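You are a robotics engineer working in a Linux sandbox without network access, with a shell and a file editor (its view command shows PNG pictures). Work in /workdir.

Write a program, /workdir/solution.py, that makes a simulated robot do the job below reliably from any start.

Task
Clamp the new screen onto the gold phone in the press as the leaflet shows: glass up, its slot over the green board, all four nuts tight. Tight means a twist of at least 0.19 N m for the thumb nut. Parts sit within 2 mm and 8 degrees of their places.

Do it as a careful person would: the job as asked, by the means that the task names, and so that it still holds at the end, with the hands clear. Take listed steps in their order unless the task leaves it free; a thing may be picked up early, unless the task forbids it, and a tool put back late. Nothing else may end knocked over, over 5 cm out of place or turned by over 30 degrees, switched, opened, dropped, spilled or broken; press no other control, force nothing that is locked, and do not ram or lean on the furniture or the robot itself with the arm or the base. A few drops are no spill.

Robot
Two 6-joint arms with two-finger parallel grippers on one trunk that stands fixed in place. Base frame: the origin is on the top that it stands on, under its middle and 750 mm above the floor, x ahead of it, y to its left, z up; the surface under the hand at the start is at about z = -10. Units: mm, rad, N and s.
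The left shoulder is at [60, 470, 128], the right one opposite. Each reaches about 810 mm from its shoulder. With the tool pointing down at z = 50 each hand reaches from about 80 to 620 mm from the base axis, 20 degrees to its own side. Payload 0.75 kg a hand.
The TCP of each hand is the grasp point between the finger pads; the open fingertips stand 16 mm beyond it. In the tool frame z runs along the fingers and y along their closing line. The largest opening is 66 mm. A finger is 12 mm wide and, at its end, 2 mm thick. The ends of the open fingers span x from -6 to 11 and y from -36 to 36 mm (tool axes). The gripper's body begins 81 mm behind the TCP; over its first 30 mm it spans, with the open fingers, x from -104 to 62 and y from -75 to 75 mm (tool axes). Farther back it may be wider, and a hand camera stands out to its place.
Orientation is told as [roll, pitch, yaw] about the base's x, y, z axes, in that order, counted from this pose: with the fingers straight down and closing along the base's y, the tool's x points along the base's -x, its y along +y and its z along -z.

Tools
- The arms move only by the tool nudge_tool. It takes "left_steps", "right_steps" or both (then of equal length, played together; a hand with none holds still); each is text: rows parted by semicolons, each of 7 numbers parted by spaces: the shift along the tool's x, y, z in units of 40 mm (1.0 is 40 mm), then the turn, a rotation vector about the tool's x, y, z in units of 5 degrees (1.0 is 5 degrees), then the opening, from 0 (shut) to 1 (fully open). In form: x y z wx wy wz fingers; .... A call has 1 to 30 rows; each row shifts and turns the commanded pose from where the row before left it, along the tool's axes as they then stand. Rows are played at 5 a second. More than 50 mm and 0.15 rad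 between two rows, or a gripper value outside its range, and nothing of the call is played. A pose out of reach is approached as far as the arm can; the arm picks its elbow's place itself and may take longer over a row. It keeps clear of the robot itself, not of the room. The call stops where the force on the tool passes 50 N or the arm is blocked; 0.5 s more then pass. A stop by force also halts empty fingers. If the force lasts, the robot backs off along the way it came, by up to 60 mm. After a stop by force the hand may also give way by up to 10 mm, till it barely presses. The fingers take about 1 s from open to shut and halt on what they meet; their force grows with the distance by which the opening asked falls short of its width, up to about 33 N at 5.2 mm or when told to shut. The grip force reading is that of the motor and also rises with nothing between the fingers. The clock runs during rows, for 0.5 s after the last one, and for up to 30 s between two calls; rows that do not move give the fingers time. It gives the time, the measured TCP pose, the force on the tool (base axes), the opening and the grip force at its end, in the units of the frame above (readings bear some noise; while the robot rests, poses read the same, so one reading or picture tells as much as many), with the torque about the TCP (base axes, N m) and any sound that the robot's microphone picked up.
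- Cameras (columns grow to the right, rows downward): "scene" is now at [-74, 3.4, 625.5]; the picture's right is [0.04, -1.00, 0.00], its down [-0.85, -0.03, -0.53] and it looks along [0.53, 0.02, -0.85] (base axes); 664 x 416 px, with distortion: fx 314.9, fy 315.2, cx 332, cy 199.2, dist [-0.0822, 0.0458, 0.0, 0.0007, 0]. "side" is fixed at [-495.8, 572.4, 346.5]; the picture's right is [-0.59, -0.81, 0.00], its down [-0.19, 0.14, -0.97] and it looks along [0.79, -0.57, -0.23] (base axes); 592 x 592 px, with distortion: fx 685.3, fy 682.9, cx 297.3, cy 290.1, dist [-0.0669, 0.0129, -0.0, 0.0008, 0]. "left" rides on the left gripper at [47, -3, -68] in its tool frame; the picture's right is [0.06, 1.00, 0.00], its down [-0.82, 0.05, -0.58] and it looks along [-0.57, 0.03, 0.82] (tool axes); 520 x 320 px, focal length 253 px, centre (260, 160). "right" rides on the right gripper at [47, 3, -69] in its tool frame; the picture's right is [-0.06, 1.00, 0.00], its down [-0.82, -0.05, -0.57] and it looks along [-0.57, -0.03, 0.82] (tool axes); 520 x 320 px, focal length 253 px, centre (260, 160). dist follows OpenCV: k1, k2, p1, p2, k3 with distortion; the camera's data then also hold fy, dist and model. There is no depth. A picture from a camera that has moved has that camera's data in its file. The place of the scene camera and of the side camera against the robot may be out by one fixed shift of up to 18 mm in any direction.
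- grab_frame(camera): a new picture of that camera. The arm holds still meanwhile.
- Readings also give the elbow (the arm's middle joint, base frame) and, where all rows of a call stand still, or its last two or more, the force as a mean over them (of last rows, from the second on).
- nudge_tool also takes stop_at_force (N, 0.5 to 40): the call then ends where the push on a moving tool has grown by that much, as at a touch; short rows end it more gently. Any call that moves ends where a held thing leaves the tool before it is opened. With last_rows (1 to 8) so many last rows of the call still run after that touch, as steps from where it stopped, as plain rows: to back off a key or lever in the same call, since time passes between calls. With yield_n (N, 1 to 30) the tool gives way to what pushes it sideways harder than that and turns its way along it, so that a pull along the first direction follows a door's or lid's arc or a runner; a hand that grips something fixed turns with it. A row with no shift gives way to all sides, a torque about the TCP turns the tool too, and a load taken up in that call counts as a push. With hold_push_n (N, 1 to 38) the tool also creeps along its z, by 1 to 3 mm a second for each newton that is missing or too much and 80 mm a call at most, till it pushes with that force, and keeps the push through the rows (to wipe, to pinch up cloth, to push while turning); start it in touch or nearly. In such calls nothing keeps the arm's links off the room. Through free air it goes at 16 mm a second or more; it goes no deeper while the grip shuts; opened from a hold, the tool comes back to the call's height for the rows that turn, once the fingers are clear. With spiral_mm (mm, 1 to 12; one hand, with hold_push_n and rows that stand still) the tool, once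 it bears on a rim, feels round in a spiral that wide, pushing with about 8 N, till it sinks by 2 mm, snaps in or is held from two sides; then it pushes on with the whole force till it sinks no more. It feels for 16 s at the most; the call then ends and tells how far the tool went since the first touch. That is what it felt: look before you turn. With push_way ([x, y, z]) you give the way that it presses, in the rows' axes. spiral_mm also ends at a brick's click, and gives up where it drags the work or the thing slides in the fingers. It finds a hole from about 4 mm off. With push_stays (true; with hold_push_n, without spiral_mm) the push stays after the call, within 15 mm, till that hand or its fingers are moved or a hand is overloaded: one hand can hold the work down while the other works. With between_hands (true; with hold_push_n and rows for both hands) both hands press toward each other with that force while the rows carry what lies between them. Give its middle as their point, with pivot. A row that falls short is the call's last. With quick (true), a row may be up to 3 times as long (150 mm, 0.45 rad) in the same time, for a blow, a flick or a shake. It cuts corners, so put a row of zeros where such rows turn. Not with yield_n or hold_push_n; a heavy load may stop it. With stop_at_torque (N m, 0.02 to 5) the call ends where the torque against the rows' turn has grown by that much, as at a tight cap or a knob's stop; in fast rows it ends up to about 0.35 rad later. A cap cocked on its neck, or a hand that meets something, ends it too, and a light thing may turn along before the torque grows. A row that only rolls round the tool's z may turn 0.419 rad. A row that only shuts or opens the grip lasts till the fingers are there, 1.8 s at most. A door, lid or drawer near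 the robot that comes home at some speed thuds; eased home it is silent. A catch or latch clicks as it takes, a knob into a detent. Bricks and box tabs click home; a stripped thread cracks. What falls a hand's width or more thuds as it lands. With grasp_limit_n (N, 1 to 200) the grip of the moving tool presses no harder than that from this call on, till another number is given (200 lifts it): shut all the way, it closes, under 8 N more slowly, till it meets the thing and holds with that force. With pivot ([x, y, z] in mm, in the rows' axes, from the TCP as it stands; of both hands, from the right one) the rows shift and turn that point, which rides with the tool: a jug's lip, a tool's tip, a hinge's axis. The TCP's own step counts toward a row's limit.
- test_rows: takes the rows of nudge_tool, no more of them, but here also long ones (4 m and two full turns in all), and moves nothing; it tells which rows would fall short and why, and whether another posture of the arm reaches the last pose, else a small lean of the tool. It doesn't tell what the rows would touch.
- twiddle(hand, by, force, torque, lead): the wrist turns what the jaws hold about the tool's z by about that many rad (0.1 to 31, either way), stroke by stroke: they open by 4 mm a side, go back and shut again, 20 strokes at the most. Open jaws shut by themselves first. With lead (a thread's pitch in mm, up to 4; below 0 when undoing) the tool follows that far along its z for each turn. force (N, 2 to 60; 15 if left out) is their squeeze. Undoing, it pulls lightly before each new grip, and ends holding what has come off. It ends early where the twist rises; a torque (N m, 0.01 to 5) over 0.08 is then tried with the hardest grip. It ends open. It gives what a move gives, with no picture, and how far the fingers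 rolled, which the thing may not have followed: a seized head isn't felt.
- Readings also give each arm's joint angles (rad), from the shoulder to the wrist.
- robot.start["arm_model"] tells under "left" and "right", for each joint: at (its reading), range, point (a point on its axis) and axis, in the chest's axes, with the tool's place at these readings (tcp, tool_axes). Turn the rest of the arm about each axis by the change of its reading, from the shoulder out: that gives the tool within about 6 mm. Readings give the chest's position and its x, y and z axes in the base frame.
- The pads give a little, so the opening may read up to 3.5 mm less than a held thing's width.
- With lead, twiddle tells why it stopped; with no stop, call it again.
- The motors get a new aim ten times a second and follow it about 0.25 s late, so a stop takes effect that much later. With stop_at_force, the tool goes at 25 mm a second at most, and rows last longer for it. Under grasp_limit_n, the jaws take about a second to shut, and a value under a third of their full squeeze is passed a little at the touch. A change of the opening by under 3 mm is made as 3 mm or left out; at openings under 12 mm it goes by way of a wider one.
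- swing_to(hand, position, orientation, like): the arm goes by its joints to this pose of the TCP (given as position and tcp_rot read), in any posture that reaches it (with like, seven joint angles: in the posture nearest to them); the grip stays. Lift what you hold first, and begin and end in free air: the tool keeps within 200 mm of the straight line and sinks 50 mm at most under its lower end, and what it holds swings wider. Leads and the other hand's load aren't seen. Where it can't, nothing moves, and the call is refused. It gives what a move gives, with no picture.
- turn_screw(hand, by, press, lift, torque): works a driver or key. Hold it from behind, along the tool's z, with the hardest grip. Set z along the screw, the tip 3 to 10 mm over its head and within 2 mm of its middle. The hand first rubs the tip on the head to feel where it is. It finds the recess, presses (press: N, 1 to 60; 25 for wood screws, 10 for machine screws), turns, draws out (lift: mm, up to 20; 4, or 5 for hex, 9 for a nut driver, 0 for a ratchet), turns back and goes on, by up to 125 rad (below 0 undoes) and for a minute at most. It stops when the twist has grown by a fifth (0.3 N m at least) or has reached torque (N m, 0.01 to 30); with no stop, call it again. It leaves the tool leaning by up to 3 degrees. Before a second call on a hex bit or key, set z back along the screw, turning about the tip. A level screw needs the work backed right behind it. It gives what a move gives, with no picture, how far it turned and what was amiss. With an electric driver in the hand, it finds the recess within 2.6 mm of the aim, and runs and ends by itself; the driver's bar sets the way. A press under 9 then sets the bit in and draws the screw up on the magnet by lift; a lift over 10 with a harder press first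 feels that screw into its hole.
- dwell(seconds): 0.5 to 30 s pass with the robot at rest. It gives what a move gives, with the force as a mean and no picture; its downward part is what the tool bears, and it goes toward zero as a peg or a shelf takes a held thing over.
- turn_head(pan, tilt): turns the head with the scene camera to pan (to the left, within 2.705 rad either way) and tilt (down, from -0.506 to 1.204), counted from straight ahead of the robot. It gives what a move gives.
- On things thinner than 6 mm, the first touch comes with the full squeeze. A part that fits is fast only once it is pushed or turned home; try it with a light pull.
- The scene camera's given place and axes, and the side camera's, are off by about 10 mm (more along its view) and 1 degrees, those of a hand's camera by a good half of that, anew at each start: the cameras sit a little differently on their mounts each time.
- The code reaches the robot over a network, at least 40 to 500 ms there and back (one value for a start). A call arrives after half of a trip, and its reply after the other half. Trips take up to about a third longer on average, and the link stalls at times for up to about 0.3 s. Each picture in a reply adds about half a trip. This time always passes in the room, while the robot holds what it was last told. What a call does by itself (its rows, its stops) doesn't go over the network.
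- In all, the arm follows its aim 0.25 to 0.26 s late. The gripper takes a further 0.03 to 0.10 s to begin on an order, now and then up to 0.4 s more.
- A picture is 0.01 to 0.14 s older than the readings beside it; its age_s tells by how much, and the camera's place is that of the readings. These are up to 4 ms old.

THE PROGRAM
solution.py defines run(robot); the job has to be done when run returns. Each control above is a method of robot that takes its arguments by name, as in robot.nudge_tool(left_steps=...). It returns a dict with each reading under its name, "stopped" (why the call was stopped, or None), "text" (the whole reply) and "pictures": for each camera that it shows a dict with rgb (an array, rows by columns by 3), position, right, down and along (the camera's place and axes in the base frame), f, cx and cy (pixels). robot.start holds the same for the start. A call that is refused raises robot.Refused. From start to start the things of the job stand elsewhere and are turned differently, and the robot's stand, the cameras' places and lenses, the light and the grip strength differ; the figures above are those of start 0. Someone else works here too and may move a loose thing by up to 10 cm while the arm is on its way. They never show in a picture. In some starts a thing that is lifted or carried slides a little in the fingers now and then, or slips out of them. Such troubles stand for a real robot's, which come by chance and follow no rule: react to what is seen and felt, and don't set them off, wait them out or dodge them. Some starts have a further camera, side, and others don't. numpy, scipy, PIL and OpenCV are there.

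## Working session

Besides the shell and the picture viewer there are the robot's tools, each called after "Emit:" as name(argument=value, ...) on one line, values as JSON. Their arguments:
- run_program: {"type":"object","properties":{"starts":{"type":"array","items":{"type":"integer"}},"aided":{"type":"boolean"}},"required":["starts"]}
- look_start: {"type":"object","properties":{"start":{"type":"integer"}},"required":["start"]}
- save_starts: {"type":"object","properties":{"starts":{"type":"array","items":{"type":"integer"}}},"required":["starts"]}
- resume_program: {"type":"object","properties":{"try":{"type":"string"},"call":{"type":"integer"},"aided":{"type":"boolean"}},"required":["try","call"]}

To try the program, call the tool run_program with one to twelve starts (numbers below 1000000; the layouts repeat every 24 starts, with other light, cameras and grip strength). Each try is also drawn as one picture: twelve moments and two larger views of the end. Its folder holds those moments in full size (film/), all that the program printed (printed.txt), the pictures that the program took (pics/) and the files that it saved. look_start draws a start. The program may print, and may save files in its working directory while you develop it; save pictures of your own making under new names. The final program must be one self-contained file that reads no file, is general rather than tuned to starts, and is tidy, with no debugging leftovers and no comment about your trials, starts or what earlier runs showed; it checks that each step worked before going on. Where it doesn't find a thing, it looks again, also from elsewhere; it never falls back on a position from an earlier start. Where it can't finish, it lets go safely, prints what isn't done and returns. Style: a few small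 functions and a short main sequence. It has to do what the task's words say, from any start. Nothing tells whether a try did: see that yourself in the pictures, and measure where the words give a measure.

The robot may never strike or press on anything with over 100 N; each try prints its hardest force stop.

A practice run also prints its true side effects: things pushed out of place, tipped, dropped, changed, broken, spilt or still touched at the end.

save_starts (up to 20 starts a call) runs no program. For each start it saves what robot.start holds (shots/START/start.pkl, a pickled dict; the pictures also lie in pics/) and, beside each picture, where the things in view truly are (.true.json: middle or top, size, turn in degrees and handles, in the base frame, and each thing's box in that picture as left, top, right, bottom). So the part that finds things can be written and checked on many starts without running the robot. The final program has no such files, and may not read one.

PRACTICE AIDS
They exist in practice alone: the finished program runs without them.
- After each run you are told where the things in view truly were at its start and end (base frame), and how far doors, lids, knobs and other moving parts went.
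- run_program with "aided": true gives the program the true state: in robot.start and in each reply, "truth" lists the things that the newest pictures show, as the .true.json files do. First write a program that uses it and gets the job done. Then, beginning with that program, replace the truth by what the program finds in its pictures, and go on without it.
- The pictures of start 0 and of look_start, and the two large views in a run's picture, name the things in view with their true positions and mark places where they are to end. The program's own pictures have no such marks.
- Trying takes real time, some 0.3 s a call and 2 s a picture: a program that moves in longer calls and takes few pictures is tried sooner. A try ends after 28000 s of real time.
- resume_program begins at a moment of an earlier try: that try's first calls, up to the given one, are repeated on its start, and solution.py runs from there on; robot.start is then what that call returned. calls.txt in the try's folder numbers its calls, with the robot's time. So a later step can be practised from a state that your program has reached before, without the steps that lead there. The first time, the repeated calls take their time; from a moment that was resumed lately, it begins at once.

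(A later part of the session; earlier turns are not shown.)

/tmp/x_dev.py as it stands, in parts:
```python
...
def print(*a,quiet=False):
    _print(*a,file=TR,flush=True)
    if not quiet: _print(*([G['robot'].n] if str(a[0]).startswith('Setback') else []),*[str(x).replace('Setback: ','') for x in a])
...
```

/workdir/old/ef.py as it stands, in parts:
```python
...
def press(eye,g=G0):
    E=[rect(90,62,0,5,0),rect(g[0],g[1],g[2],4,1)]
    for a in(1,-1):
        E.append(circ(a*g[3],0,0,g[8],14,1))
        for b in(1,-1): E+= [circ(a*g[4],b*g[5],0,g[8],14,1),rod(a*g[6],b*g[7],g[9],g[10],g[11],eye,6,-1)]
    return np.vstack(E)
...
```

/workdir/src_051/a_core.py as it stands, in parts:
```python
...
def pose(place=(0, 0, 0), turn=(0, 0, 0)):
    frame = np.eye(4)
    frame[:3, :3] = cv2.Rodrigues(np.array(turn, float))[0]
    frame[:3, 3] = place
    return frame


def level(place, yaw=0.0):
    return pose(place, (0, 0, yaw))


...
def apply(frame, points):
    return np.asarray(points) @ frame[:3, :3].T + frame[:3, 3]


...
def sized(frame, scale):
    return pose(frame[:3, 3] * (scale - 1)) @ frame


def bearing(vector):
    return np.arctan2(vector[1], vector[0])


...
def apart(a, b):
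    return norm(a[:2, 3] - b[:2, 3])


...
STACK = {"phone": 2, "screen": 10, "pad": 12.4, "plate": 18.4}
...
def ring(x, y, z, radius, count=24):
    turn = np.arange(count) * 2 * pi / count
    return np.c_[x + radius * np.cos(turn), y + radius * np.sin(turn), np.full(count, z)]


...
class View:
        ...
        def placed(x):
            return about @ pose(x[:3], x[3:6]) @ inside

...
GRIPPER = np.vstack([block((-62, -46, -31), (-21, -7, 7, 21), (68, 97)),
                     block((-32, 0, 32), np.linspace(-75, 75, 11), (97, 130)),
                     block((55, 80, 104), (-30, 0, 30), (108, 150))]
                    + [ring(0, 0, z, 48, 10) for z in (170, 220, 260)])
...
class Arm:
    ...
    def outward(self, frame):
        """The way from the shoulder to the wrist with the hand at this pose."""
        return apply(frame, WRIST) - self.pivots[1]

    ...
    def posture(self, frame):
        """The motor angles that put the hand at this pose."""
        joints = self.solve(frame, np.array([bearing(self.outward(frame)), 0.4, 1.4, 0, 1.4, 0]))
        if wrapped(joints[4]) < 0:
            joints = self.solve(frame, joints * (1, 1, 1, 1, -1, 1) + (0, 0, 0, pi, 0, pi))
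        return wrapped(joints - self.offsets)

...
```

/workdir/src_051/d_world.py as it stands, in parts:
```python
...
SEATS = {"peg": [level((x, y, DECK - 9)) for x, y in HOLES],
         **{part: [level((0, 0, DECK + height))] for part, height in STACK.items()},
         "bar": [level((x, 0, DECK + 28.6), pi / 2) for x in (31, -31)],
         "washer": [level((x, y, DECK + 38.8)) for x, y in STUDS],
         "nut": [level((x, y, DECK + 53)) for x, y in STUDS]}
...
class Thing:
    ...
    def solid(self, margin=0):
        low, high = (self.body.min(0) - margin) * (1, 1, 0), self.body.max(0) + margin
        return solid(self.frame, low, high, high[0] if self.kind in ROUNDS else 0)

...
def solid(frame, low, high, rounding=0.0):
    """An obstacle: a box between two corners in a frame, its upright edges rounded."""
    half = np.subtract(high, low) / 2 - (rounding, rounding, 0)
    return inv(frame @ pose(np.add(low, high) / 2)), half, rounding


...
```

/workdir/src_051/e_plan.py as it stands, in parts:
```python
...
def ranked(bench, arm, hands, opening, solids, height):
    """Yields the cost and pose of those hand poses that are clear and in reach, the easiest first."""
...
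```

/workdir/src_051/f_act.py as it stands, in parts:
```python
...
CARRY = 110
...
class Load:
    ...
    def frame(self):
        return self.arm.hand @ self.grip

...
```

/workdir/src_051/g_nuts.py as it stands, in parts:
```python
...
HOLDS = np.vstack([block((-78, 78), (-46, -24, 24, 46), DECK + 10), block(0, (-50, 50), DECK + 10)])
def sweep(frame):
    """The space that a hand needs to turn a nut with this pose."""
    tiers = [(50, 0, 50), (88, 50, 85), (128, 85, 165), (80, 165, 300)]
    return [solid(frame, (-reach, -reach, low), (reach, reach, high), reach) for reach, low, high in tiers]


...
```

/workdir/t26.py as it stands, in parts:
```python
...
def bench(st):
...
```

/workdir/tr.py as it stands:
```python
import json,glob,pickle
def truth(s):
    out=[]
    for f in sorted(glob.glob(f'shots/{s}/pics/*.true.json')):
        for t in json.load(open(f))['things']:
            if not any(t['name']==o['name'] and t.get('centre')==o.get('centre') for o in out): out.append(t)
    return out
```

```bash
cd /workdir && cat ed.py; cat > t84.py <<'E'
# offline: best hold per nut and layout
from t26 import *
def options(b,arm,nut):
    choices = product(apply(b.press.frame, HOLDS * b.scale), (0.4, 0.65, 0.85, 1), ring(0, 0, 0, 1, 12), np.arange(8) * pi / 4)
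    hands = [pose(place, tilt * axis) @ level((0, 0, 0), yaw) for place, tilt, axis, yaw in choices]
    hands = [hand for hand in hands if apply(hand, GRIPPER)[:, 2].min() > b.table + 20]
    solids = b.solids() + [thing.solid() for thing in b.placed() if thing.kind in STACK]
    return [(c,apart(h,nut)/b.scale,abs(arm.posture(h)[0])) for c,h in islice(ranked(b,arm,hands,0,solids+sweep(nut),CARRY),40)]
for st in range(24):
    b=bench(st); b.seen=[]; b.fitted=[(p,sized(s,b.scale)) for p in SEATS for s in SEATS[p]]; o=''
    for s in SEATS['nut']:
        nut=b.press.frame@sized(s,b.scale); A=sorted(b.arms,key=lambda a:norm(a.outward(nut))); O=options(b,A[1],nut); F=[x for x in O if x[1]>90]
        o+=' | %s%d/%d n%2d far%2d %s'%(A[0].name[0],norm(A[0].outward(nut)),norm(A[1].outward(nut)),len(O),len(F),'c%.0f l%.0f q%.2f'%(F or O)[0] if O else '')
    print(st,b.press.frame[:2,3],'%.0f'%np.degrees(bearing(b.press.frame[:,0])),o)
E
time python3 t84.py
```

```text
def sub(p,a,b):
    p=__import__('glob').glob('/workdir/src/'+p+'*')[0] if len(p)==1 else p
    s=open(p).read(); assert s.count(a)==1,(p,a,s.count(a)); open(p,'w').write(s.replace(a,b))
def between(p,a,b,new):
    p=__import__('glob').glob('/workdir/src/'+p+'*')[0] if len(p)==1 else p
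    s=open(p).read(); i=s.index(a); j=s.index(b,i+1) if b else len(s); open(p,'w').write(s[:i]+new+s[j:])
0 [305.  21.] -90  | r563/578 n40 far40 c3 l144 q1.09 | l485/575 n40 far40 c3 l144 q0.80 | r522/537 n40 far40 c3 l144 q0.74 | l529/613 n40 far40 c3 l144 q1.14
1 [ 211. -217.] 5  | r388/677 n 6 far 6 c6 l109 q1.70 | r283/766 n33 far33 c3 l144 q1.12 | r320/774 n40 far39 c4 l105 q1.12 | r358/668 n 2 far 2 c6 l109 q1.01
2 [179.  31.] -174  | r487/517 n40 far40 c3 l144 q0.93 | l442/586 n 9 far 9 c6 l105 q1.00 | l433/569 n40 far40 c3 l144 q1.01 | r506/525 n 5 far 5 c10 l144 q1.44
3 [229.  64.] 1  | l435/631 n35 far31 c3 l144 q1.45 | l496/527 n10 far10 c7 l109 q0.87 | l516/547 n28 far28 c5 l144 q1.69 | l412/614 n40 far40 c3 l144 q0.97
4 [245. -78.] -95  | r449/646 n40 far40 c2 l144 q1.31 | r474/550 n20 far11 c3 l105 q0.85 | r414/609 n40 far40 c2 l144 q0.95 | r504/591 n10 far 4 c3 l105 q1.49
5 [168. -61.] -109  | r419/608 n40 far40 c3 l144 q1.33 | r480/515 n11 far10 c7 l105 q0.96 | r425/565 n40 far40 c3 l144 q1.05 | r474/561 n 0 far 0 
6 [258. -45.] 5  | l538/543 n40 far40 c3 l144 q1.41 | r440/607 n40 far40 c3 l144 q0.90 | r471/621 n40 far39 c3 l144 q1.46 | r517/522 n14 far14 c8 l109 q0.81
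7 [275. -86.] -98  | r459/668 n40 far40 c2 l144 q1.24 | r482/566 n19 far11 c4 l105 q0.83 | r423/623 n40 far40 c2 l144 q0.91 | r514/615 n17 far11 c3 l105 q1.41
8 [288. -22.] -91  | r520/607 n40 far40 c3 l144 q1.18 | l518/532 n40 far40 c3 l144 q0.77 | r480/571 n40 far40 c3 l144 q0.83 | l558/569 n40 far40 c3 l144 q1.13
9 [ 263. -115.] -92  | r436/687 n40 far40 c2 l144 q1.21 | r446/591 n24 far14 c3 l105 q0.88 | r388/653 n40 far40 c2 l144 q1.02 | r488/629 n26 far18 c3 l105 q1.47
10 [287.  31.] -85  | l559/569 n40 far39 c5 l144 q1.55 | l474/575 n40 far40 c3 l144 q0.84 | r523/528 n40 far40 c3 l144 q0.75 | l509/616 n40 far40 c3 l144 q1.17
11 [286. -55.] -96  | r489/639 n40 far40 c3 l144 q1.19 | r508/544 n10 far10 c7 l105 q0.78 | r454/597 n40 far40 c2 l144 q0.87 | r540/590 n15 far10 c5 l105 q1.37
12 [254. -18.] -90  | r508/595 n40 far40 c2 l144 q1.27 | l500/528 n40 far40 c2 l144 q0.86 | r468/561 n40 far40 c2 l144 q0.92 | l538/564 n40 far40 c2 l144 q1.24
13 [297. -30.] -92  | r519/623 n40 far40 c3 l144 q1.16 | l526/531 n40 far40 c2 l144 q0.72 | r475/582 n40 far40 c2 l144 q0.82 | r571/571 n40 far35 c3 l105 q1.35
14 [ 280. -117.] -79  | r454/681 n40 far40 c3 l144 q1.31 | r436/610 n12 far11 c8 l105 q0.90 | r393/667 n40 far40 c3 l144 q0.98 | r492/625 n 6 far 6 c10 l105 q1.46
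15 [191. -33.] 171  | r432/577 n40 far40 c2 l144 q0.97 | l513/536 n40 far26 c3 l144 q1.57 | l486/528 n40 far40 c2 l144 q0.88 | r441/601 n40 far31 c3 l105 q0.88
16 [227. -18.] -92  | r493/579 n40 far40 c3 l144 q1.33 | l495/519 n40 far40 c3 l144 q0.88 | r464/549 n40 far40 c3 l144 q0.93 | l527/545 n40 far40 c3 l144 q1.32
17 [283. -45.] -92  | r499/631 n40 far40 c2 l144 q1.21 | r513/532 n22 far12 c3 l105 q0.76 | r455/591 n40 far40 c2 l144 q0.85 | r553/576 n19 far14 c3 l105 q1.40
18 [301.  -6.] -94  | r537/601 n40 far40 c3 l144 q1.11 | l506/554 n40 far40 c3 l144 q0.77 | r500/558 n40 far40 c3 l144 q0.78 | l554/588 n40 far40 c3 l144 q1.13
19 [247.   2.] -94  | r516/567 n40 far40 c3 l144 q1.25 | l480/542 n40 far40 c3 l144 q0.88 | r488/532 n40 far40 c3 l144 q0.87 | l519/567 n40 far40 c3 l144 q1.28
20 [201.  17.] -137  | r481/546 n40 far40 c3 l144 q1.05 | l445/573 n26 far26 c3 l144 q1.22 | l471/527 n15 far15 c4 l144 q0.86 | l523/531 n 6 far 6 c6 l109 q1.56
21 [258. -29.] -89  | r504/605 n40 far40 c2 l144 q1.27 | l515/518 n40 far40 c2 l144 q0.79 | r462/573 n40 far40 c2 l144 q0.88 | l550/556 n40 far40 c2 l144 q1.21
22 [294.  11.] -89  | r552/587 n40 far40 c2 l144 q1.14 | l487/564 n40 far40 c2 l144 q0.84 | r506/547 n40 far40 c2 l144 q0.80 | l533/607 n40 far40 c2 l144 q1.15
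23 [341. -26.] 81  | l535/559 n40 far40 c2 l144 q0.67 | r540/644 n40 far40 c2 l144 q0.92 | r595/598 n40 far35 c3 l105 q1.20 | r500/586 n40 far40 c2 l144 q0.74
real	1m49.877s
user	1m48.728s
sys	0m0.199s
```

```bash
cd /workdir && wc -l src/*.py && cat src/a_core.py
```

```text
  598 src/a_core.py
   66 src/b_find.py
   98 src/c_calib.py
  359 src/d_world.py
  110 src/e_plan.py
  257 src/f_act.py
  183 src/g_nuts.py
   82 src/h_job.py
 1753 total
"""Clamp a new screen onto a phone in a screw press, in the order of the press's leaflet.

Lengths are in mm and angles in rad. Poses are 4 x 4 matrices. A part's frame lies at the middle of
its underside. A hand's frame lies between the fingertips, with z toward the wrist and x away from
the hand's camera. The kit's measures are nominal; their common scale is measured at each start.
"""
from collections import namedtuple
from contextlib import suppress
from copy import copy
from itertools import islice, product

import cv2
import numpy as np
from numpy import pi
from numpy.linalg import inv, norm
from scipy.linalg import block_diag
from scipy.optimize import least_squares
from scipy.spatial.transform import Rotation


class Trouble(Exception):
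    """A step did not work out."""


# ---------------------------------------------------------------- poses

def pose(place=(0, 0, 0), turn=(0, 0, 0)):
    frame = np.eye(4)
    frame[:3, :3] = cv2.Rodrigues(np.array(turn, float))[0]
    frame[:3, 3] = place
    return frame


def level(place, yaw=0.0):
    return pose(place, (0, 0, yaw))


def from_axes(place, axes):
    return pose(place, Rotation.from_matrix(np.transpose(axes)).as_rotvec())


def twist(frame):
    return np.r_[frame[:3, 3], Rotation.from_matrix(frame[:3, :3]).as_rotvec()]


def apply(frame, points):
    return np.asarray(points) @ frame[:3, :3].T + frame[:3, 3]


def raised(frame, height):
    return pose((0, 0, height)) @ frame


def at_height(frame, height):
    return raised(frame, height - frame[2, 3])


def sized(frame, scale):
    return pose(frame[:3, 3] * (scale - 1)) @ frame


def bearing(vector):
    return np.arctan2(vector[1], vector[0])


def wrapped(angle):
    return (angle + pi) % (2 * pi) - pi


def apart(a, b):
    return norm(a[:2, 3] - b[:2, 3])


def spread(*deviations):
    return np.diag(np.square(deviations))


# ---------------------------------------------------------------- shapes

# Colours weigh a picture's red, green, blue and shine.
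DARK = np.array([-1, -1, -1, 0]) / 3
GOLD = np.array([0.5, 0.3, -0.8, 0])
BLUE = np.array([-0.5, -0.2, 0.7, 0])
RED = np.array([0.8, -0.7, -0.1, 0])
GREEN = np.array([-0.6, 0.8, -0.2, 0])
YELLOW = np.array([0.26, 0.66, -0.68, 0])
SHINE = np.array([0, 0, 0, 0.7])

DECK = 14
HOLES = [(68.5, 0), (50, 36), (50, -36), (-50, 36), (-50, -36), (-68.5, 0)]
STUDS = [(31, 48), (-31, -48), (31, -48), (-31, 48)]
STUD_TOP = 72
SLABS = {"phone": (124, 59, 8), "screen": (123.5, 58.5, 2.4), "pad": (123, 58, 6),
         "plate": (123, 58, 10), "bar": (122, 18, 10), "tray": (120, 74, 14), "cradle": (102, 47, 11),
         "press": (180, 124, DECK)}
ROUNDS = {"peg": [(9, 5.8), (30, 5.8), (36, 3.6)], "washer": [(0, 9.55), (6, 9.55)],
          "nut": [(3.8, 13.3), (12.8, 13.3), (14, 11.5)]}
STACK = {"phone": 2, "screen": 10, "pad": 12.4, "plate": 18.4}
PIN = 2.8
TOPPLED = pose((-20, 0, 6), (0, pi / 2, 0))
SLOPE = pose(turn=(0, -pi / 3, 0))


def block(xs, ys, zs):
    return np.stack(np.meshgrid(xs, ys, zs), -1).reshape(-1, 3)


def ring(x, y, z, radius, count=24):
    turn = np.arange(count) * 2 * pi / count
    return np.c_[x + radius * np.cos(turn), y + radius * np.sin(turn), np.full(count, z)]


def oblong(length, width, z, radius=0.01, x=0.0):
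    turn = (np.arange(4)[:, None] + np.linspace(0, 1, 5)).ravel() * pi / 2
    signs = np.repeat([(1, 1), (-1, 1), (-1, -1), (1, -1)], 5, axis=0)
    corners = signs * (length / 2 - radius, width / 2 - radius) + (x, 0)
    return np.c_[corners + radius * np.c_[np.cos(turn), np.sin(turn)], np.full(20, z)]


def edges(line, colour, count, closed=True):
    """Rows of point, tangent and the colour that the line's left side has more of."""
    line = np.vstack([line, line[:1]]) if closed else np.array(line, float)
    steps = np.diff(line, axis=0)
    ends = np.cumsum(norm(steps, axis=1))
    along = (np.arange(count) + 0.5) / count * ends[-1]
    index = np.searchsorted(ends, along)
    tangents = steps[index] / norm(steps[index], axis=1, keepdims=True)
    points = line[index + 1] - tangents * (ends[index] - along)[:, None]
    return np.c_[points, tangents, np.tile(colour, (count, 1))]


def silhouette(points, eye):
    """The points that bound a convex body, anticlockwise as the eye sees them."""
    back = (eye - points.mean(0)) / norm(eye - points.mean(0))
    across = np.cross((0.1, 1, 0.2), back)
    rays = (points - eye) / ((eye - points) @ back)[:, None]
    plane = np.c_[rays @ across, rays @ np.cross(back, across)]
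    return points[cv2.convexHull(np.float32(plane * 1000), returnPoints=False).ravel()]


def hidden(spots, points, eye):
    """Which of these spots the eye sees within the bounds of a convex body, or close beside them."""
    rays = silhouette(points, eye) - eye
    outward = np.cross(rays, np.roll(rays, -1, axis=0))
    return ((spots - eye) @ outward.T < 2 * norm(outward, axis=1)).all(1)


def body(kind):
    if kind == "toppled peg":
        return apply(TOPPLED, np.vstack([body("peg"), ring(0, 0, 0, PIN)]))
    if kind == "leaflet":
        return apply(SLOPE, block((5, 220), (-216, 216), 0))
    if kind in ROUNDS:
        return np.vstack([ring(0, 0, z, radius) for z, radius in ROUNDS[kind]])
    length, width, height = SLABS[kind]
    return np.vstack([oblong(length, width, z, 8 if 50 < width < 60 else 1) for z in (0, height)])


def press_edges(eye):
    rim = edges(oblong(180, 124, DECK), BLUE, 120)
    rim[np.cross(eye - rim[:, :3], rim[:, 3:6])[:, 2] > 0, 6:] -= 0.7 * DARK
    found = [rim, edges(oblong(116, 52, DECK + 2), DARK, 60)]
    found += [edges(ring(x, y, DECK, 2.95), DARK, 10) for x, y in HOLES]
    for x, y in STUDS:
        side = np.cross((0, 0, 1), eye - (x, y, 0))
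        side *= 4.05 / norm(side)
        low, high = np.array([x, y, DECK + 35]), np.array([x, y, DECK + 47])
        found += [edges([low + side, high + side], -DARK, 5, False),
                  edges([high - side, low - side], -DARK, 5, False)]
    return found


def peg_edges(eye):
    pin = edges(silhouette(np.vstack([ring(0, 0, z, PIN) for z in (0.5, 9)]), eye), GOLD, 20)
    points = pin[:, :3]
    crossing = points + (eye - points) * (9 - points[:, 2:]) / np.maximum(eye[2] - points[:, 2:], 1e-6)
    return [edges(silhouette(body("peg"), eye), GOLD, 48),
            pin[(points[:, 2] < 8) & (norm(crossing[:, :2], axis=1) > 6.5)]]


def outline(kind, eye):
    """The edges of a thing that an eye in its frame sees."""
    if kind == "press":
        return np.vstack(press_edges(eye))
    if kind == "peg":
        return np.vstack(peg_edges(eye))
    if kind == "toppled peg":
        rows = outline("peg", apply(inv(TOPPLED), eye))
        return np.c_[apply(TOPPLED, rows[:, :3]), rows[:, 3:6] @ TOPPLED[:3, :3].T, [SHINE] * len(rows)]
    if kind == "leaflet":
        line = apply(SLOPE, [(150, 216, 0), (0, 216, 0), (0, -216, 0), (150, -216, 0)])
        return edges(line, BLUE - DARK, 70, False)
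    if kind == "corner":
        return edges([(-450, 0, 0), (0, 0, 0), (0, 300, 0)], GOLD, 80, False)
    top = body(kind)[:, 2].max()
    face = body(kind)[body(kind)[:, 2] == top]
    if kind == "washer":
        shaded = norm(eye) < 180  # under the hand, its face is no brighter than its side
        rim = (silhouette(body(kind), eye), YELLOW) if shaded else (ring(0, 0, top, 9.9), GOLD - DARK)
        found = [edges(*rim, 48), edges(ring(0, 0, top, 4.3), DARK, 16)]
    elif kind == "nut":
        found = [edges(silhouette(body(kind), eye), DARK + BLUE, 48), edges(ring(0, 0, top, 4.25), DARK, 12)]
    elif kind == "phone":
        found = [edges(oblong(118, 54, top, 6), 0.6 * DARK + BLUE, 60),
                 edges(oblong(67.5, 40.2, top, 1, -11.6), DARK, 32),
                 edges(oblong(22.7, 43.5, top, x=43.2), GREEN, 32)]
    elif kind == "screen":
        found = [edges(face, BLUE - DARK, 60), edges(oblong(92, 51.5, top), DARK, 60),
                 edges(oblong(2.6, 19, top, 1.2, 53.8), DARK, 14)]
    elif kind == "bar":
        found = [edges(silhouette(body(kind), eye), RED, 70)]
        found += [edges(ring(x, 0, top, 4.1), DARK, 12) for x in (-48, 48)]
    elif kind == "tray":
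        found = [edges(face, -DARK, 50)]
        found += [edges(ring(x, y, top, 3.5), DARK, 6) for x in (-42, 0, 42) for y in (-21, 21)]
    elif kind == "pad":
        found = [edges(silhouette(body(kind), eye), BLUE, 90)]
    else:
        found = [edges(face, BLUE - 0.4 * DARK, 90)]
    return np.vstack(found)


def finger_corners(width, side, up):
    """A finger's section, up from its tip: near outer, near inner, far inner and far outer corner."""
    near, far = -8.25 - 0.2 * up, 1.7 + 0.362 * up
    inner, outer = side * (width / 2 + 0.1 * up), side * (width / 2 + 1.65 + 0.436 * up)
    return np.array([(near, outer, up), (near, inner, up), (far, inner, up), (far, outer, up)])


def finger_edges(width):
    found = []
    for side in (1, -1):
        tip, root = finger_corners(width, side, 0), finger_corners(width, side, 36)
        for line, count in (([root[0], tip[0]], 24), (tip[1:3], 10), ([tip[2], root[2]], 24)):
            found.append(edges(line[::side], DARK, count, False))
    return np.vstack(found)


# ---------------------------------------------------------------- pictures

EDGE_BIAS = 0.25


class View:
    """A picture with the pose of its camera. Its shine is what is golder or brighter than the ground around."""

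    def __init__(self, picture, camera, fingers=()):
        rgb = cv2.GaussianBlur(np.float32(picture["rgb"]), (0, 0), 0.7)
        self.camera = camera
        self.focal = np.array([picture["f"], picture.get("fy", picture["f"])])
        self.centre = np.array([picture["cx"], picture["cy"]]) - 0.5
        self.lens = picture.get("dist", (0, 0))
        self.free = np.pad(np.ones_like(rgb[4:, 4:, 0]), 2)
        self.free = self.without(fingers).free
        ground = np.uint8(np.where(self.free[..., None], rgb, np.median(rgb[self.free > 0], axis=0)))
        ground = cv2.medianBlur(ground, min(int(50 * self.focal[0] / abs(self.eye[2])), 150) | 1)
        excess = np.log((rgb + 12) / (ground + 12.0))
        shine = np.tanh(2.5 * np.maximum(excess @ np.c_[GOLD, -DARK][:3], 0).sum(-1))
        shine = cv2.morphologyEx(shine, cv2.MORPH_CLOSE, np.ones((3, 3)))
        self.image = np.float32(np.dstack([rgb + 12, 100 * np.exp(shine)]))
        self.log = np.log(self.image)

    @property
    def eye(self):
        return self.camera[:3, 3]

    def pixels(self, points):
        local = apply(inv(self.camera), points)
        flat = local[..., :2] / np.maximum(local[..., 2:], 1)
        square = np.minimum((flat ** 2).sum(-1, keepdims=True), 2)
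        return flat * (1 + self.lens[0] * square + self.lens[1] * square ** 2) * self.focal + self.centre

    @staticmethod
    def read(image, pixels):
        """The image's values at these pixels; zero outside it."""
        spots = np.float32(pixels).reshape(-1, 2)
        padded = np.resize(spots, (len(spots) // 512 + 1, 512, 2))
        values = cv2.remap(image, padded, None, cv2.INTER_LINEAR).reshape(-1, *image.shape[2:])
        return values[:len(spots)].reshape(pixels.shape[:-1] + image.shape[2:])

    def without(self, bodies):
        """This view, with what lies behind these convex bodies left out of all fits."""
        view = copy(self)
        view.free = self.free.copy()
        for points in bodies:
            hull = cv2.convexHull(np.int32(np.clip(self.pixels(points), -9999, 9999)))
            cv2.fillConvexPoly(view.free, hull, 0)
            cv2.polylines(view.free, [hull], True, 0, 7)
        return view

    def edge_gaps(self, spots, normals, colours, reach):
        """How far along each normal an edge lies, which spots are in view and which have an edge."""
        steps = np.arange(-reach - 1, reach + 1.1, 0.5)
        strip = self.read(self.image, spots[:, None] + steps[:, None] * normals[:, None])
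        slope = (strip[:, :-2] - strip[:, 2:]) / (strip.mean(1, keepdims=True) + 1)
        strength, steps = np.einsum("nsc,nc->ns", slope, colours), steps[1:-1]
        low, mid, high = strength[:, :-2], strength[:, 1:-1], strength[:, 2:]
        peaks = mid * (mid >= low) * (mid >= high) * np.exp(-0.5 * (steps[1:-1] / reach) ** 2)
        best = np.arange(len(spots)), peaks.argmax(1)
        shift = (low - high)[best] / np.minimum((low - 2 * mid + high)[best], -1e-9) / 4
        gaps = steps[1:-1][best[1]] + np.clip(shift, -0.5, 0.5)
        seen = self.read(self.free, spots) > 0.99
        return gaps, seen, seen & (peaks[best] > 0.02)

    def fit(self, shape, guess, doubt, slop, about=None):
        """The pose near the guess at which a shape's edges meet the picture's.

        doubt is the guess's covariance as a twist in its own frame, or in the frame `about`; slop is
        how far its edges may lie from their places. Also gives the share of the edges in view that
        are met, and the doubt that is left.
        """
        about = guess if about is None else about
        inside, prior, state = inv(about) @ guess, block_diag(inv(doubt), EDGE_BIAS ** -2), np.zeros(7)
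        widest = max(slop * self.focal[0] / norm(self.eye - guess[:3, 3]), 2.5)

        def placed(x):
            return about @ pose(x[:3], x[3:6]) @ inside

        for reach in [*np.geomspace(widest, 2, 2 + int(2.5 * np.log(widest / 2))), 2]:
            rows = shape(apply(inv(placed(state)), self.eye))
            spots = self.pixels(apply(placed(state), rows[:, :3]))
            along = self.pixels(apply(placed(state), rows[:, :3] + 0.1 * rows[:, 3:6])) - spots
            normals = along[:, ::-1] * (-1, 1) / (norm(along, axis=1, keepdims=True) + 1e-9)
            gaps, seen, found = self.edge_gaps(spots + state[6] * normals, normals, rows[:, 6:], reach)
            moved = [self.pixels(apply(placed(state + step), rows[:, :3])) for step in np.eye(7)[:6] * 1e-4]
            slopes = np.c_[((moved - spots) * normals).sum(-1).T * 1e4, np.ones(len(rows))]
            step = np.zeros(7)
            for _ in range(8):
                weights = found / (1 + ((gaps - slopes @ step) * 4 / reach) ** 2)
                weights *= 4 * min(1, 30 / (weights.sum() + 1))
                left = inv(slopes.T * weights @ slopes + prior)
                step = left @ (slopes.T * weights @ gaps - prior @ state)
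            state += step
        met = found & (abs(gaps - slopes @ step) < 0.9)
        return placed(state), met.sum() / max(seen.sum(), 10, 0.1 * len(rows)), left[:6, :6]

    def match(self, shape, eye, places, yaws, gap):
        """Scores a shape, seen from this eye, at many level poses by the contrast across its edges."""
        rows = shape(eye)
        inward = np.cross(eye - rows[:, :3], rows[:, 3:6])
        inward *= gap / norm(inward, axis=1, keepdims=True)
        pairs = np.array([rows[:, :3] + inward, rows[:, :3] - inward])
        scores, chosen = np.zeros(len(places)), np.arange(len(places))
        for stride in (5, 1):
            x, y, z = np.moveaxis(pairs[:, ::stride], -1, 0)
            for part in np.array_split(chosen, len(chosen) // 4000 + 1):
                cos, sin = np.cos(yaws[part, None, None]), np.sin(yaws[part, None, None])
                turned = np.stack([cos * x - sin * y, sin * x + cos * y, z + 0 * cos], -1)
                spots = self.pixels(turned + places[part, None, None])
                values, seen = self.read(self.log, spots), self.read(self.free, spots).min(1) > 0.99
                contrast = np.tanh(((values[:, 0] - values[:, 1]) * rows[::stride, 6:]).sum(-1) / 0.2)
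                scores[part] = (contrast * seen).sum(1) / np.maximum(seen.sum(1), 0.7 * x.shape[1])
            chosen = np.argsort(-scores)[:1500] if stride > 1 else chosen[np.argsort(-scores[chosen])]
        return [(level(places[index], yaws[index]), scores[index]) for index in chosen]


# ---------------------------------------------------------------- arms

TIPS = pose((0, 0, 16), (0, pi, 0))
FULL_OPENING = 66
WRIST = (0, 0, 216)
PADS = np.array([-2.5, 0, 0])
SPAN = 599
GRIPPER = np.vstack([block((-62, -46, -31), (-21, -7, 7, 21), (68, 97)),
                     block((-32, 0, 32), np.linspace(-75, 75, 11), (97, 130)),
                     block((55, 80, 104), (-30, 0, 30), (108, 150))]
                    + [ring(0, 0, z, 48, 10) for z in (170, 220, 260)])


def finger_bodies(width):
    for side in (1, -1):
        corners = [finger_corners(width, side, up) for up in (0, 45)]
        yield np.vstack(corners + [corners[1] + (-8, 0, 5)])
        yield block((-22, 16), side * (width / 2 + np.array([8, 34])), (56, 85))


def camera_of(picture):
    return from_axes(picture["position"], [picture[axis] for axis in ("right", "down", "along")])


class Arm:
    """An arm with the errors of its joints' zeros and of its camera's mount taken out."""

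    def __init__(self, robot, name):
        model, used = robot.start["arm_model"][name], [0, 1, 3, 4, 5, 6]
        chest = np.array(robot.start["chest position"])
        self.robot, self.name, self.side = robot, name, 1 if name == "left" else -1
        self.zero, self.axes = np.array(model["at"])[used], np.array(model["axis"])[used]
        self.axes /= norm(self.axes, axis=1, keepdims=True)
        self.pivots = np.array(model["point"])[used] + chest
        self.home = from_axes(model["tcp"] + chest, model["tool_axes"]) @ TIPS
        self.limits = np.array(model["range"])[used]
        self.offsets, self.lead, self.opening = np.zeros(6), np.zeros(6), FULL_OPENING
        self.note(robot.start)
        self.mount = inv(self.hand) @ camera_of(robot.start["pictures"][name])
        self.told_mount, self.snaps = self.mount, 1

    def forward(self, joints):
        """The hand's pose at these joint angles, and its Jacobian."""
        frame, axes, pivots = np.eye(4), [], []
        for axis, pivot, angle in zip(self.axes, self.pivots, joints - self.zero):
            axes.append(frame[:3, :3] @ axis)
            pivots.append(apply(frame, pivot))
            frame = frame @ pose(pivot, axis * angle) @ pose(-pivot)
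        frame = frame @ self.home
        return frame, np.c_[np.cross(axes, frame[:3, 3] - pivots), axes].T

    def solve(self, target, joints):
        for _ in range(60):
            frame, jacobian = self.forward(joints)
            step = np.linalg.solve(jacobian, np.r_[(target - frame)[:3, 3], twist(target @ inv(frame))[3:]])
            joints = joints + step / max(1, abs(step).max() / 0.3)
            if abs(step).max() < 1e-5:
                return joints
        raise Trouble("a pose is out of the %s arm's reach" % self.name)

    def note(self, reply):
        place, angles = reply[self.name + "_position"], reply[self.name + "_tcp_rot"]
        tool = pose(place, Rotation.from_euler("xyz", angles).as_rotvec()) @ pose(turn=(0, pi, 0))
        self.joints = self.solve(tool @ TIPS, np.delete(reply[self.name + "_joint angles"], 2))
        self.width, self.stopped = reply[self.name + "_width"], reply.get("stopped")
        self.support = reply[self.name + "_wrist_force"][2]
        *self.tipping, self.torque = reply[self.name + "_wrist_torque"]

    @property
    def hand(self):
        return self.forward(self.joints + self.offsets)[0]

    @property
    def roll(self):
        return self.side * self.joints[5]

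    def outward(self, frame):
        """The way from the shoulder to the wrist with the hand at this pose."""
        return apply(frame, WRIST) - self.pivots[1]

    def within_reach(self, frame):
        """This pose, drawn in as far as the arm needs, or pushed out till the elbow is clear of the wall."""
        way, radii = self.outward(frame), np.arange(160, 400, 5)
        heading = way[:2] / norm(way[:2])
        lean = np.arctan2(way[2], radii) + np.arccos(np.minimum(np.hypot(way[2], radii) / SPAN, 1)) + 0.28
        nearest = radii[np.argmax(50 * abs(heading[0]) - 320 * np.cos(lean) * heading[1] < 125)]
        radius = np.clip(norm(way[:2]), nearest, np.sqrt(max(SPAN ** 2 - way[2] ** 2, 0)))
        return pose((*heading * radius - way[:2], 0)) @ frame

    def posture(self, frame):
        """The motor angles that put the hand at this pose."""
        joints = self.solve(frame, np.array([bearing(self.outward(frame)), 0.4, 1.4, 0, 1.4, 0]))
        if wrapped(joints[4]) < 0:
            joints = self.solve(frame, joints * (1, 1, 1, 1, -1, 1) + (0, 0, 0, pi, 0, pi))
        return wrapped(joints - self.offsets)

    def reaches(self, frame):
        """Whether the arm can hold this pose clear of its joints' limits and of a straight wrist."""
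        if apart(self.within_reach(frame), frame) > 2:
            return False
        try:
            joints = self.posture(frame)
        except Trouble:
            return False
        inside = (self.limits[:, 0] + 0.07 < joints) & (joints < self.limits[:, 1] - 0.07)
        return inside.all() and joints[2] > 0.3 and abs(joints[3]) < 1.7 and joints[4] > 0.4

    def allowed(self, over, frame, margin):
        """Whether the robot lets the arm come down to a pose near its body, and stray this far from it."""
        strays = [pose(place) @ frame for place in ring(0, 0, -2 - margin / 2, margin, 4)]
        path = [self.joints + self.lead, *map(self.posture, [over, *strays])]
        reply = self.robot.test_rows(**self.steps((*self.row(a, b), 1) for a, b in zip(path, path[1:])))
        return "robot's body" not in reply["text"]

    def sight_line(self, frame):
        """Points on the way from the camera to the fingertips, with the hand at this pose."""
        return apply(frame, np.linspace(self.mount[:3, 3], PADS - (0, 0, 8), 25)[:18])

    def viewpoint(self, point, height, back, swing=0.0):
        """A pose that shows a point between the fingers, from about this far above and back from it."""
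        place = apply(level(point, bearing(point - self.pivots[1]) + swing), (-back, 0, height))
        for _ in range(4):
            way = point - place
            pitch = 0.4 - np.arctan2(norm(way[:2]), height)
            frame = self.within_reach(level(place, bearing(way)) @ pose(turn=(0, pitch, 0)))
            place = frame[:3, 3]
        return frame

    def slack(self):
        """How far each joint's command has to lead it before friction lets it move."""
        stretch = (norm(self.outward(self.hand)[:2]) / 575) ** 2
        return np.array([3.5, 6 + 9 * stretch, 5 + 4 * stretch, 1.5, 1.5, 4]) / 1000

    def route(self, joints, target, pace):
        """Motor angles along a straight line; the wrist rolls the way that stays within its range."""
        start, goal = self.forward(joints + self.offsets)[0], self.posture(target)
        roll = goal[5] - joints[5]
        end = self.forward(np.r_[goal[:5], joints[5]] + self.offsets)[0]
        shift, turn = (end - start)[:3, 3], twist(inv(start) @ end)[3:]
        count = int(np.ceil(1.25 * max(norm(shift) / pace, (norm(turn) + abs(roll)) / 0.125) + 1e-9))
        path, joints = [], joints + self.offsets
        for share in np.arange(1, count + 1) / count:
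            share -= np.sin(2 * pi * share) / (8 * pi)
            joints = self.solve(pose(shift * share) @ start @ pose(turn=turn * share), joints)
            path.append(joints - self.offsets + np.eye(6)[5] * roll * share)
        return path

    def row(self, start, end):
        """The step between two sets of motor angles, in nudge_tool's units."""
        tools = [self.forward(joints)[0] @ inv(TIPS) for joints in (start, end)]
        return twist(inv(tools[0]) @ tools[1]) / np.repeat([40, np.radians(5)], 3)

    def steps(self, rows):
        return {self.name + "_steps": "; ".join(" ".join("%.5f" % value for value in row) for row in rows)}

    def send(self, rows, aim, options):
        self.note(self.robot.nudge_tool(**self.steps(rows), **options))
        self.lead = np.zeros(6) if self.stopped else aim - self.joints

    def play(self, aims, **options):
        """Leads the joints' commands through these angles, from the present command on."""
        path = [self.joints + self.lead]
        for aim in aims:
            shift, turn = norm(self.row(path[-1], aim).reshape(2, 3), axis=1)
            path += list(np.linspace(path[-1], aim, 2 + int(max(shift / 1.2, turn / 1.65)))[1:])
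        for start in range(0, len(path) - 1, 30):
            part = path[start:start + 31]
            rows = [(*self.row(a, b), self.opening / FULL_OPENING) for a, b in zip(part, part[1:])]
            self.send(rows, part[-1], options)
            if self.stopped:
                break

    def push(self, *targets, pace=35, **options):
        """Moves along straight lines, on which the hand may meet something."""
        slack, path, lead, aims = self.slack(), [self.joints], self.lead, []
        for target in targets:
            path += self.route(path[-1], target, pace)
            path += path[-1:] * 2
        for start, end in zip(path, path[1:]):
            lead = np.clip(lead + 8 * (end - start), -slack, slack)
            aims += [end + lead] if aims else [start + lead, end + lead]
        self.play(aims + aims[-1:], **options)
        return lead

    def move(self, *targets, pace=35):
        """Moves through free air, where nothing but friction keeps the joints from their commands."""
        self.lead = self.push(*targets, pace=pace)
        if self.stopped:
            raise Trouble("the %s arm was stopped: %s" % (self.name, self.stopped))

    def travel(self, target, height):
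        """Goes to a pose, crossing the table no lower than this height."""
        low = [frame for frame in (self.hand, target) if frame[2, 3] < height - 5]
        self.move(*(self.within_reach(at_height(frame, height)) for frame in low), target)

    def trim(self, point, shift):
        """Shifts a point of the hand's frame sideways, by the wrist alone."""
        frame, jacobian = self.forward(self.joints + self.offsets)
        lever = frame[:3, :3] @ point
        slopes = (jacobian[:3] + np.cross(jacobian[3:].T, lever).T)[:2, 3:5]
        lead = self.lead
        self.play([self.joints + lead + np.r_[0, 0, 0, np.linalg.solve(slopes, shift), 0]] * 3)
        self.lead = lead
        self.snap()

    def swivel(self, point, angle):
        """Turns the hand clockwise about a point of its frame."""
        aim = self.joints + self.lead
        self.play([self.solve(self.forward(aim)[0] @ level(point, -angle) @ pose(-point), aim)])

    def ease(self):
        """Takes the push out of the joints' commands."""
        self.play([self.joints])

    def bear(self, force, **options):
        """Pushes down; a little backward too, or else slanting fingers would slide ahead."""
        way = inv(self.hand @ inv(TIPS))[:3, :3] @ (*self.hand[:2, 2] / 2, -1)
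        self.play([self.joints + self.lead] * 8, hold_push_n=force, push_way=(way / norm(way)).tolist(), **options)

    def grip(self, opening, **options):
        self.opening = min(opening, FULL_OPENING)
        self.play([self.joints + self.lead] * 2, **options)

    def turn(self, angle):
        """Rolls the wrist clockwise."""
        count = int(abs(angle) / 0.415) + 1
        row = (0, 0, 0, 0, 0, np.degrees(angle / count) / 5, self.opening / FULL_OPENING)
        self.send([row] * count, self.joints + self.lead - np.eye(6)[5] * self.side * angle, {})

    def snap(self):
        """A picture from the hand; its camera's place also gives the finest reading of the joints."""
        picture = self.robot.grab_frame(camera=self.name)["pictures"][self.name]
        self.snaps += 1
        drift = twist(inv(self.forward(self.joints)[0] @ self.told_mount) @ camera_of(picture)) / self.snaps
        self.told_mount = self.told_mount @ pose(drift[:3], drift[3:])
        self.joints = self.solve(camera_of(picture) @ inv(self.told_mount), self.joints)
        return picture

    def look(self):
        picture = self.snap()
        fingers = [apply(self.hand, points) for points in finger_bodies(self.width)]
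        return View(picture, self.hand @ self.mount, fingers)
```

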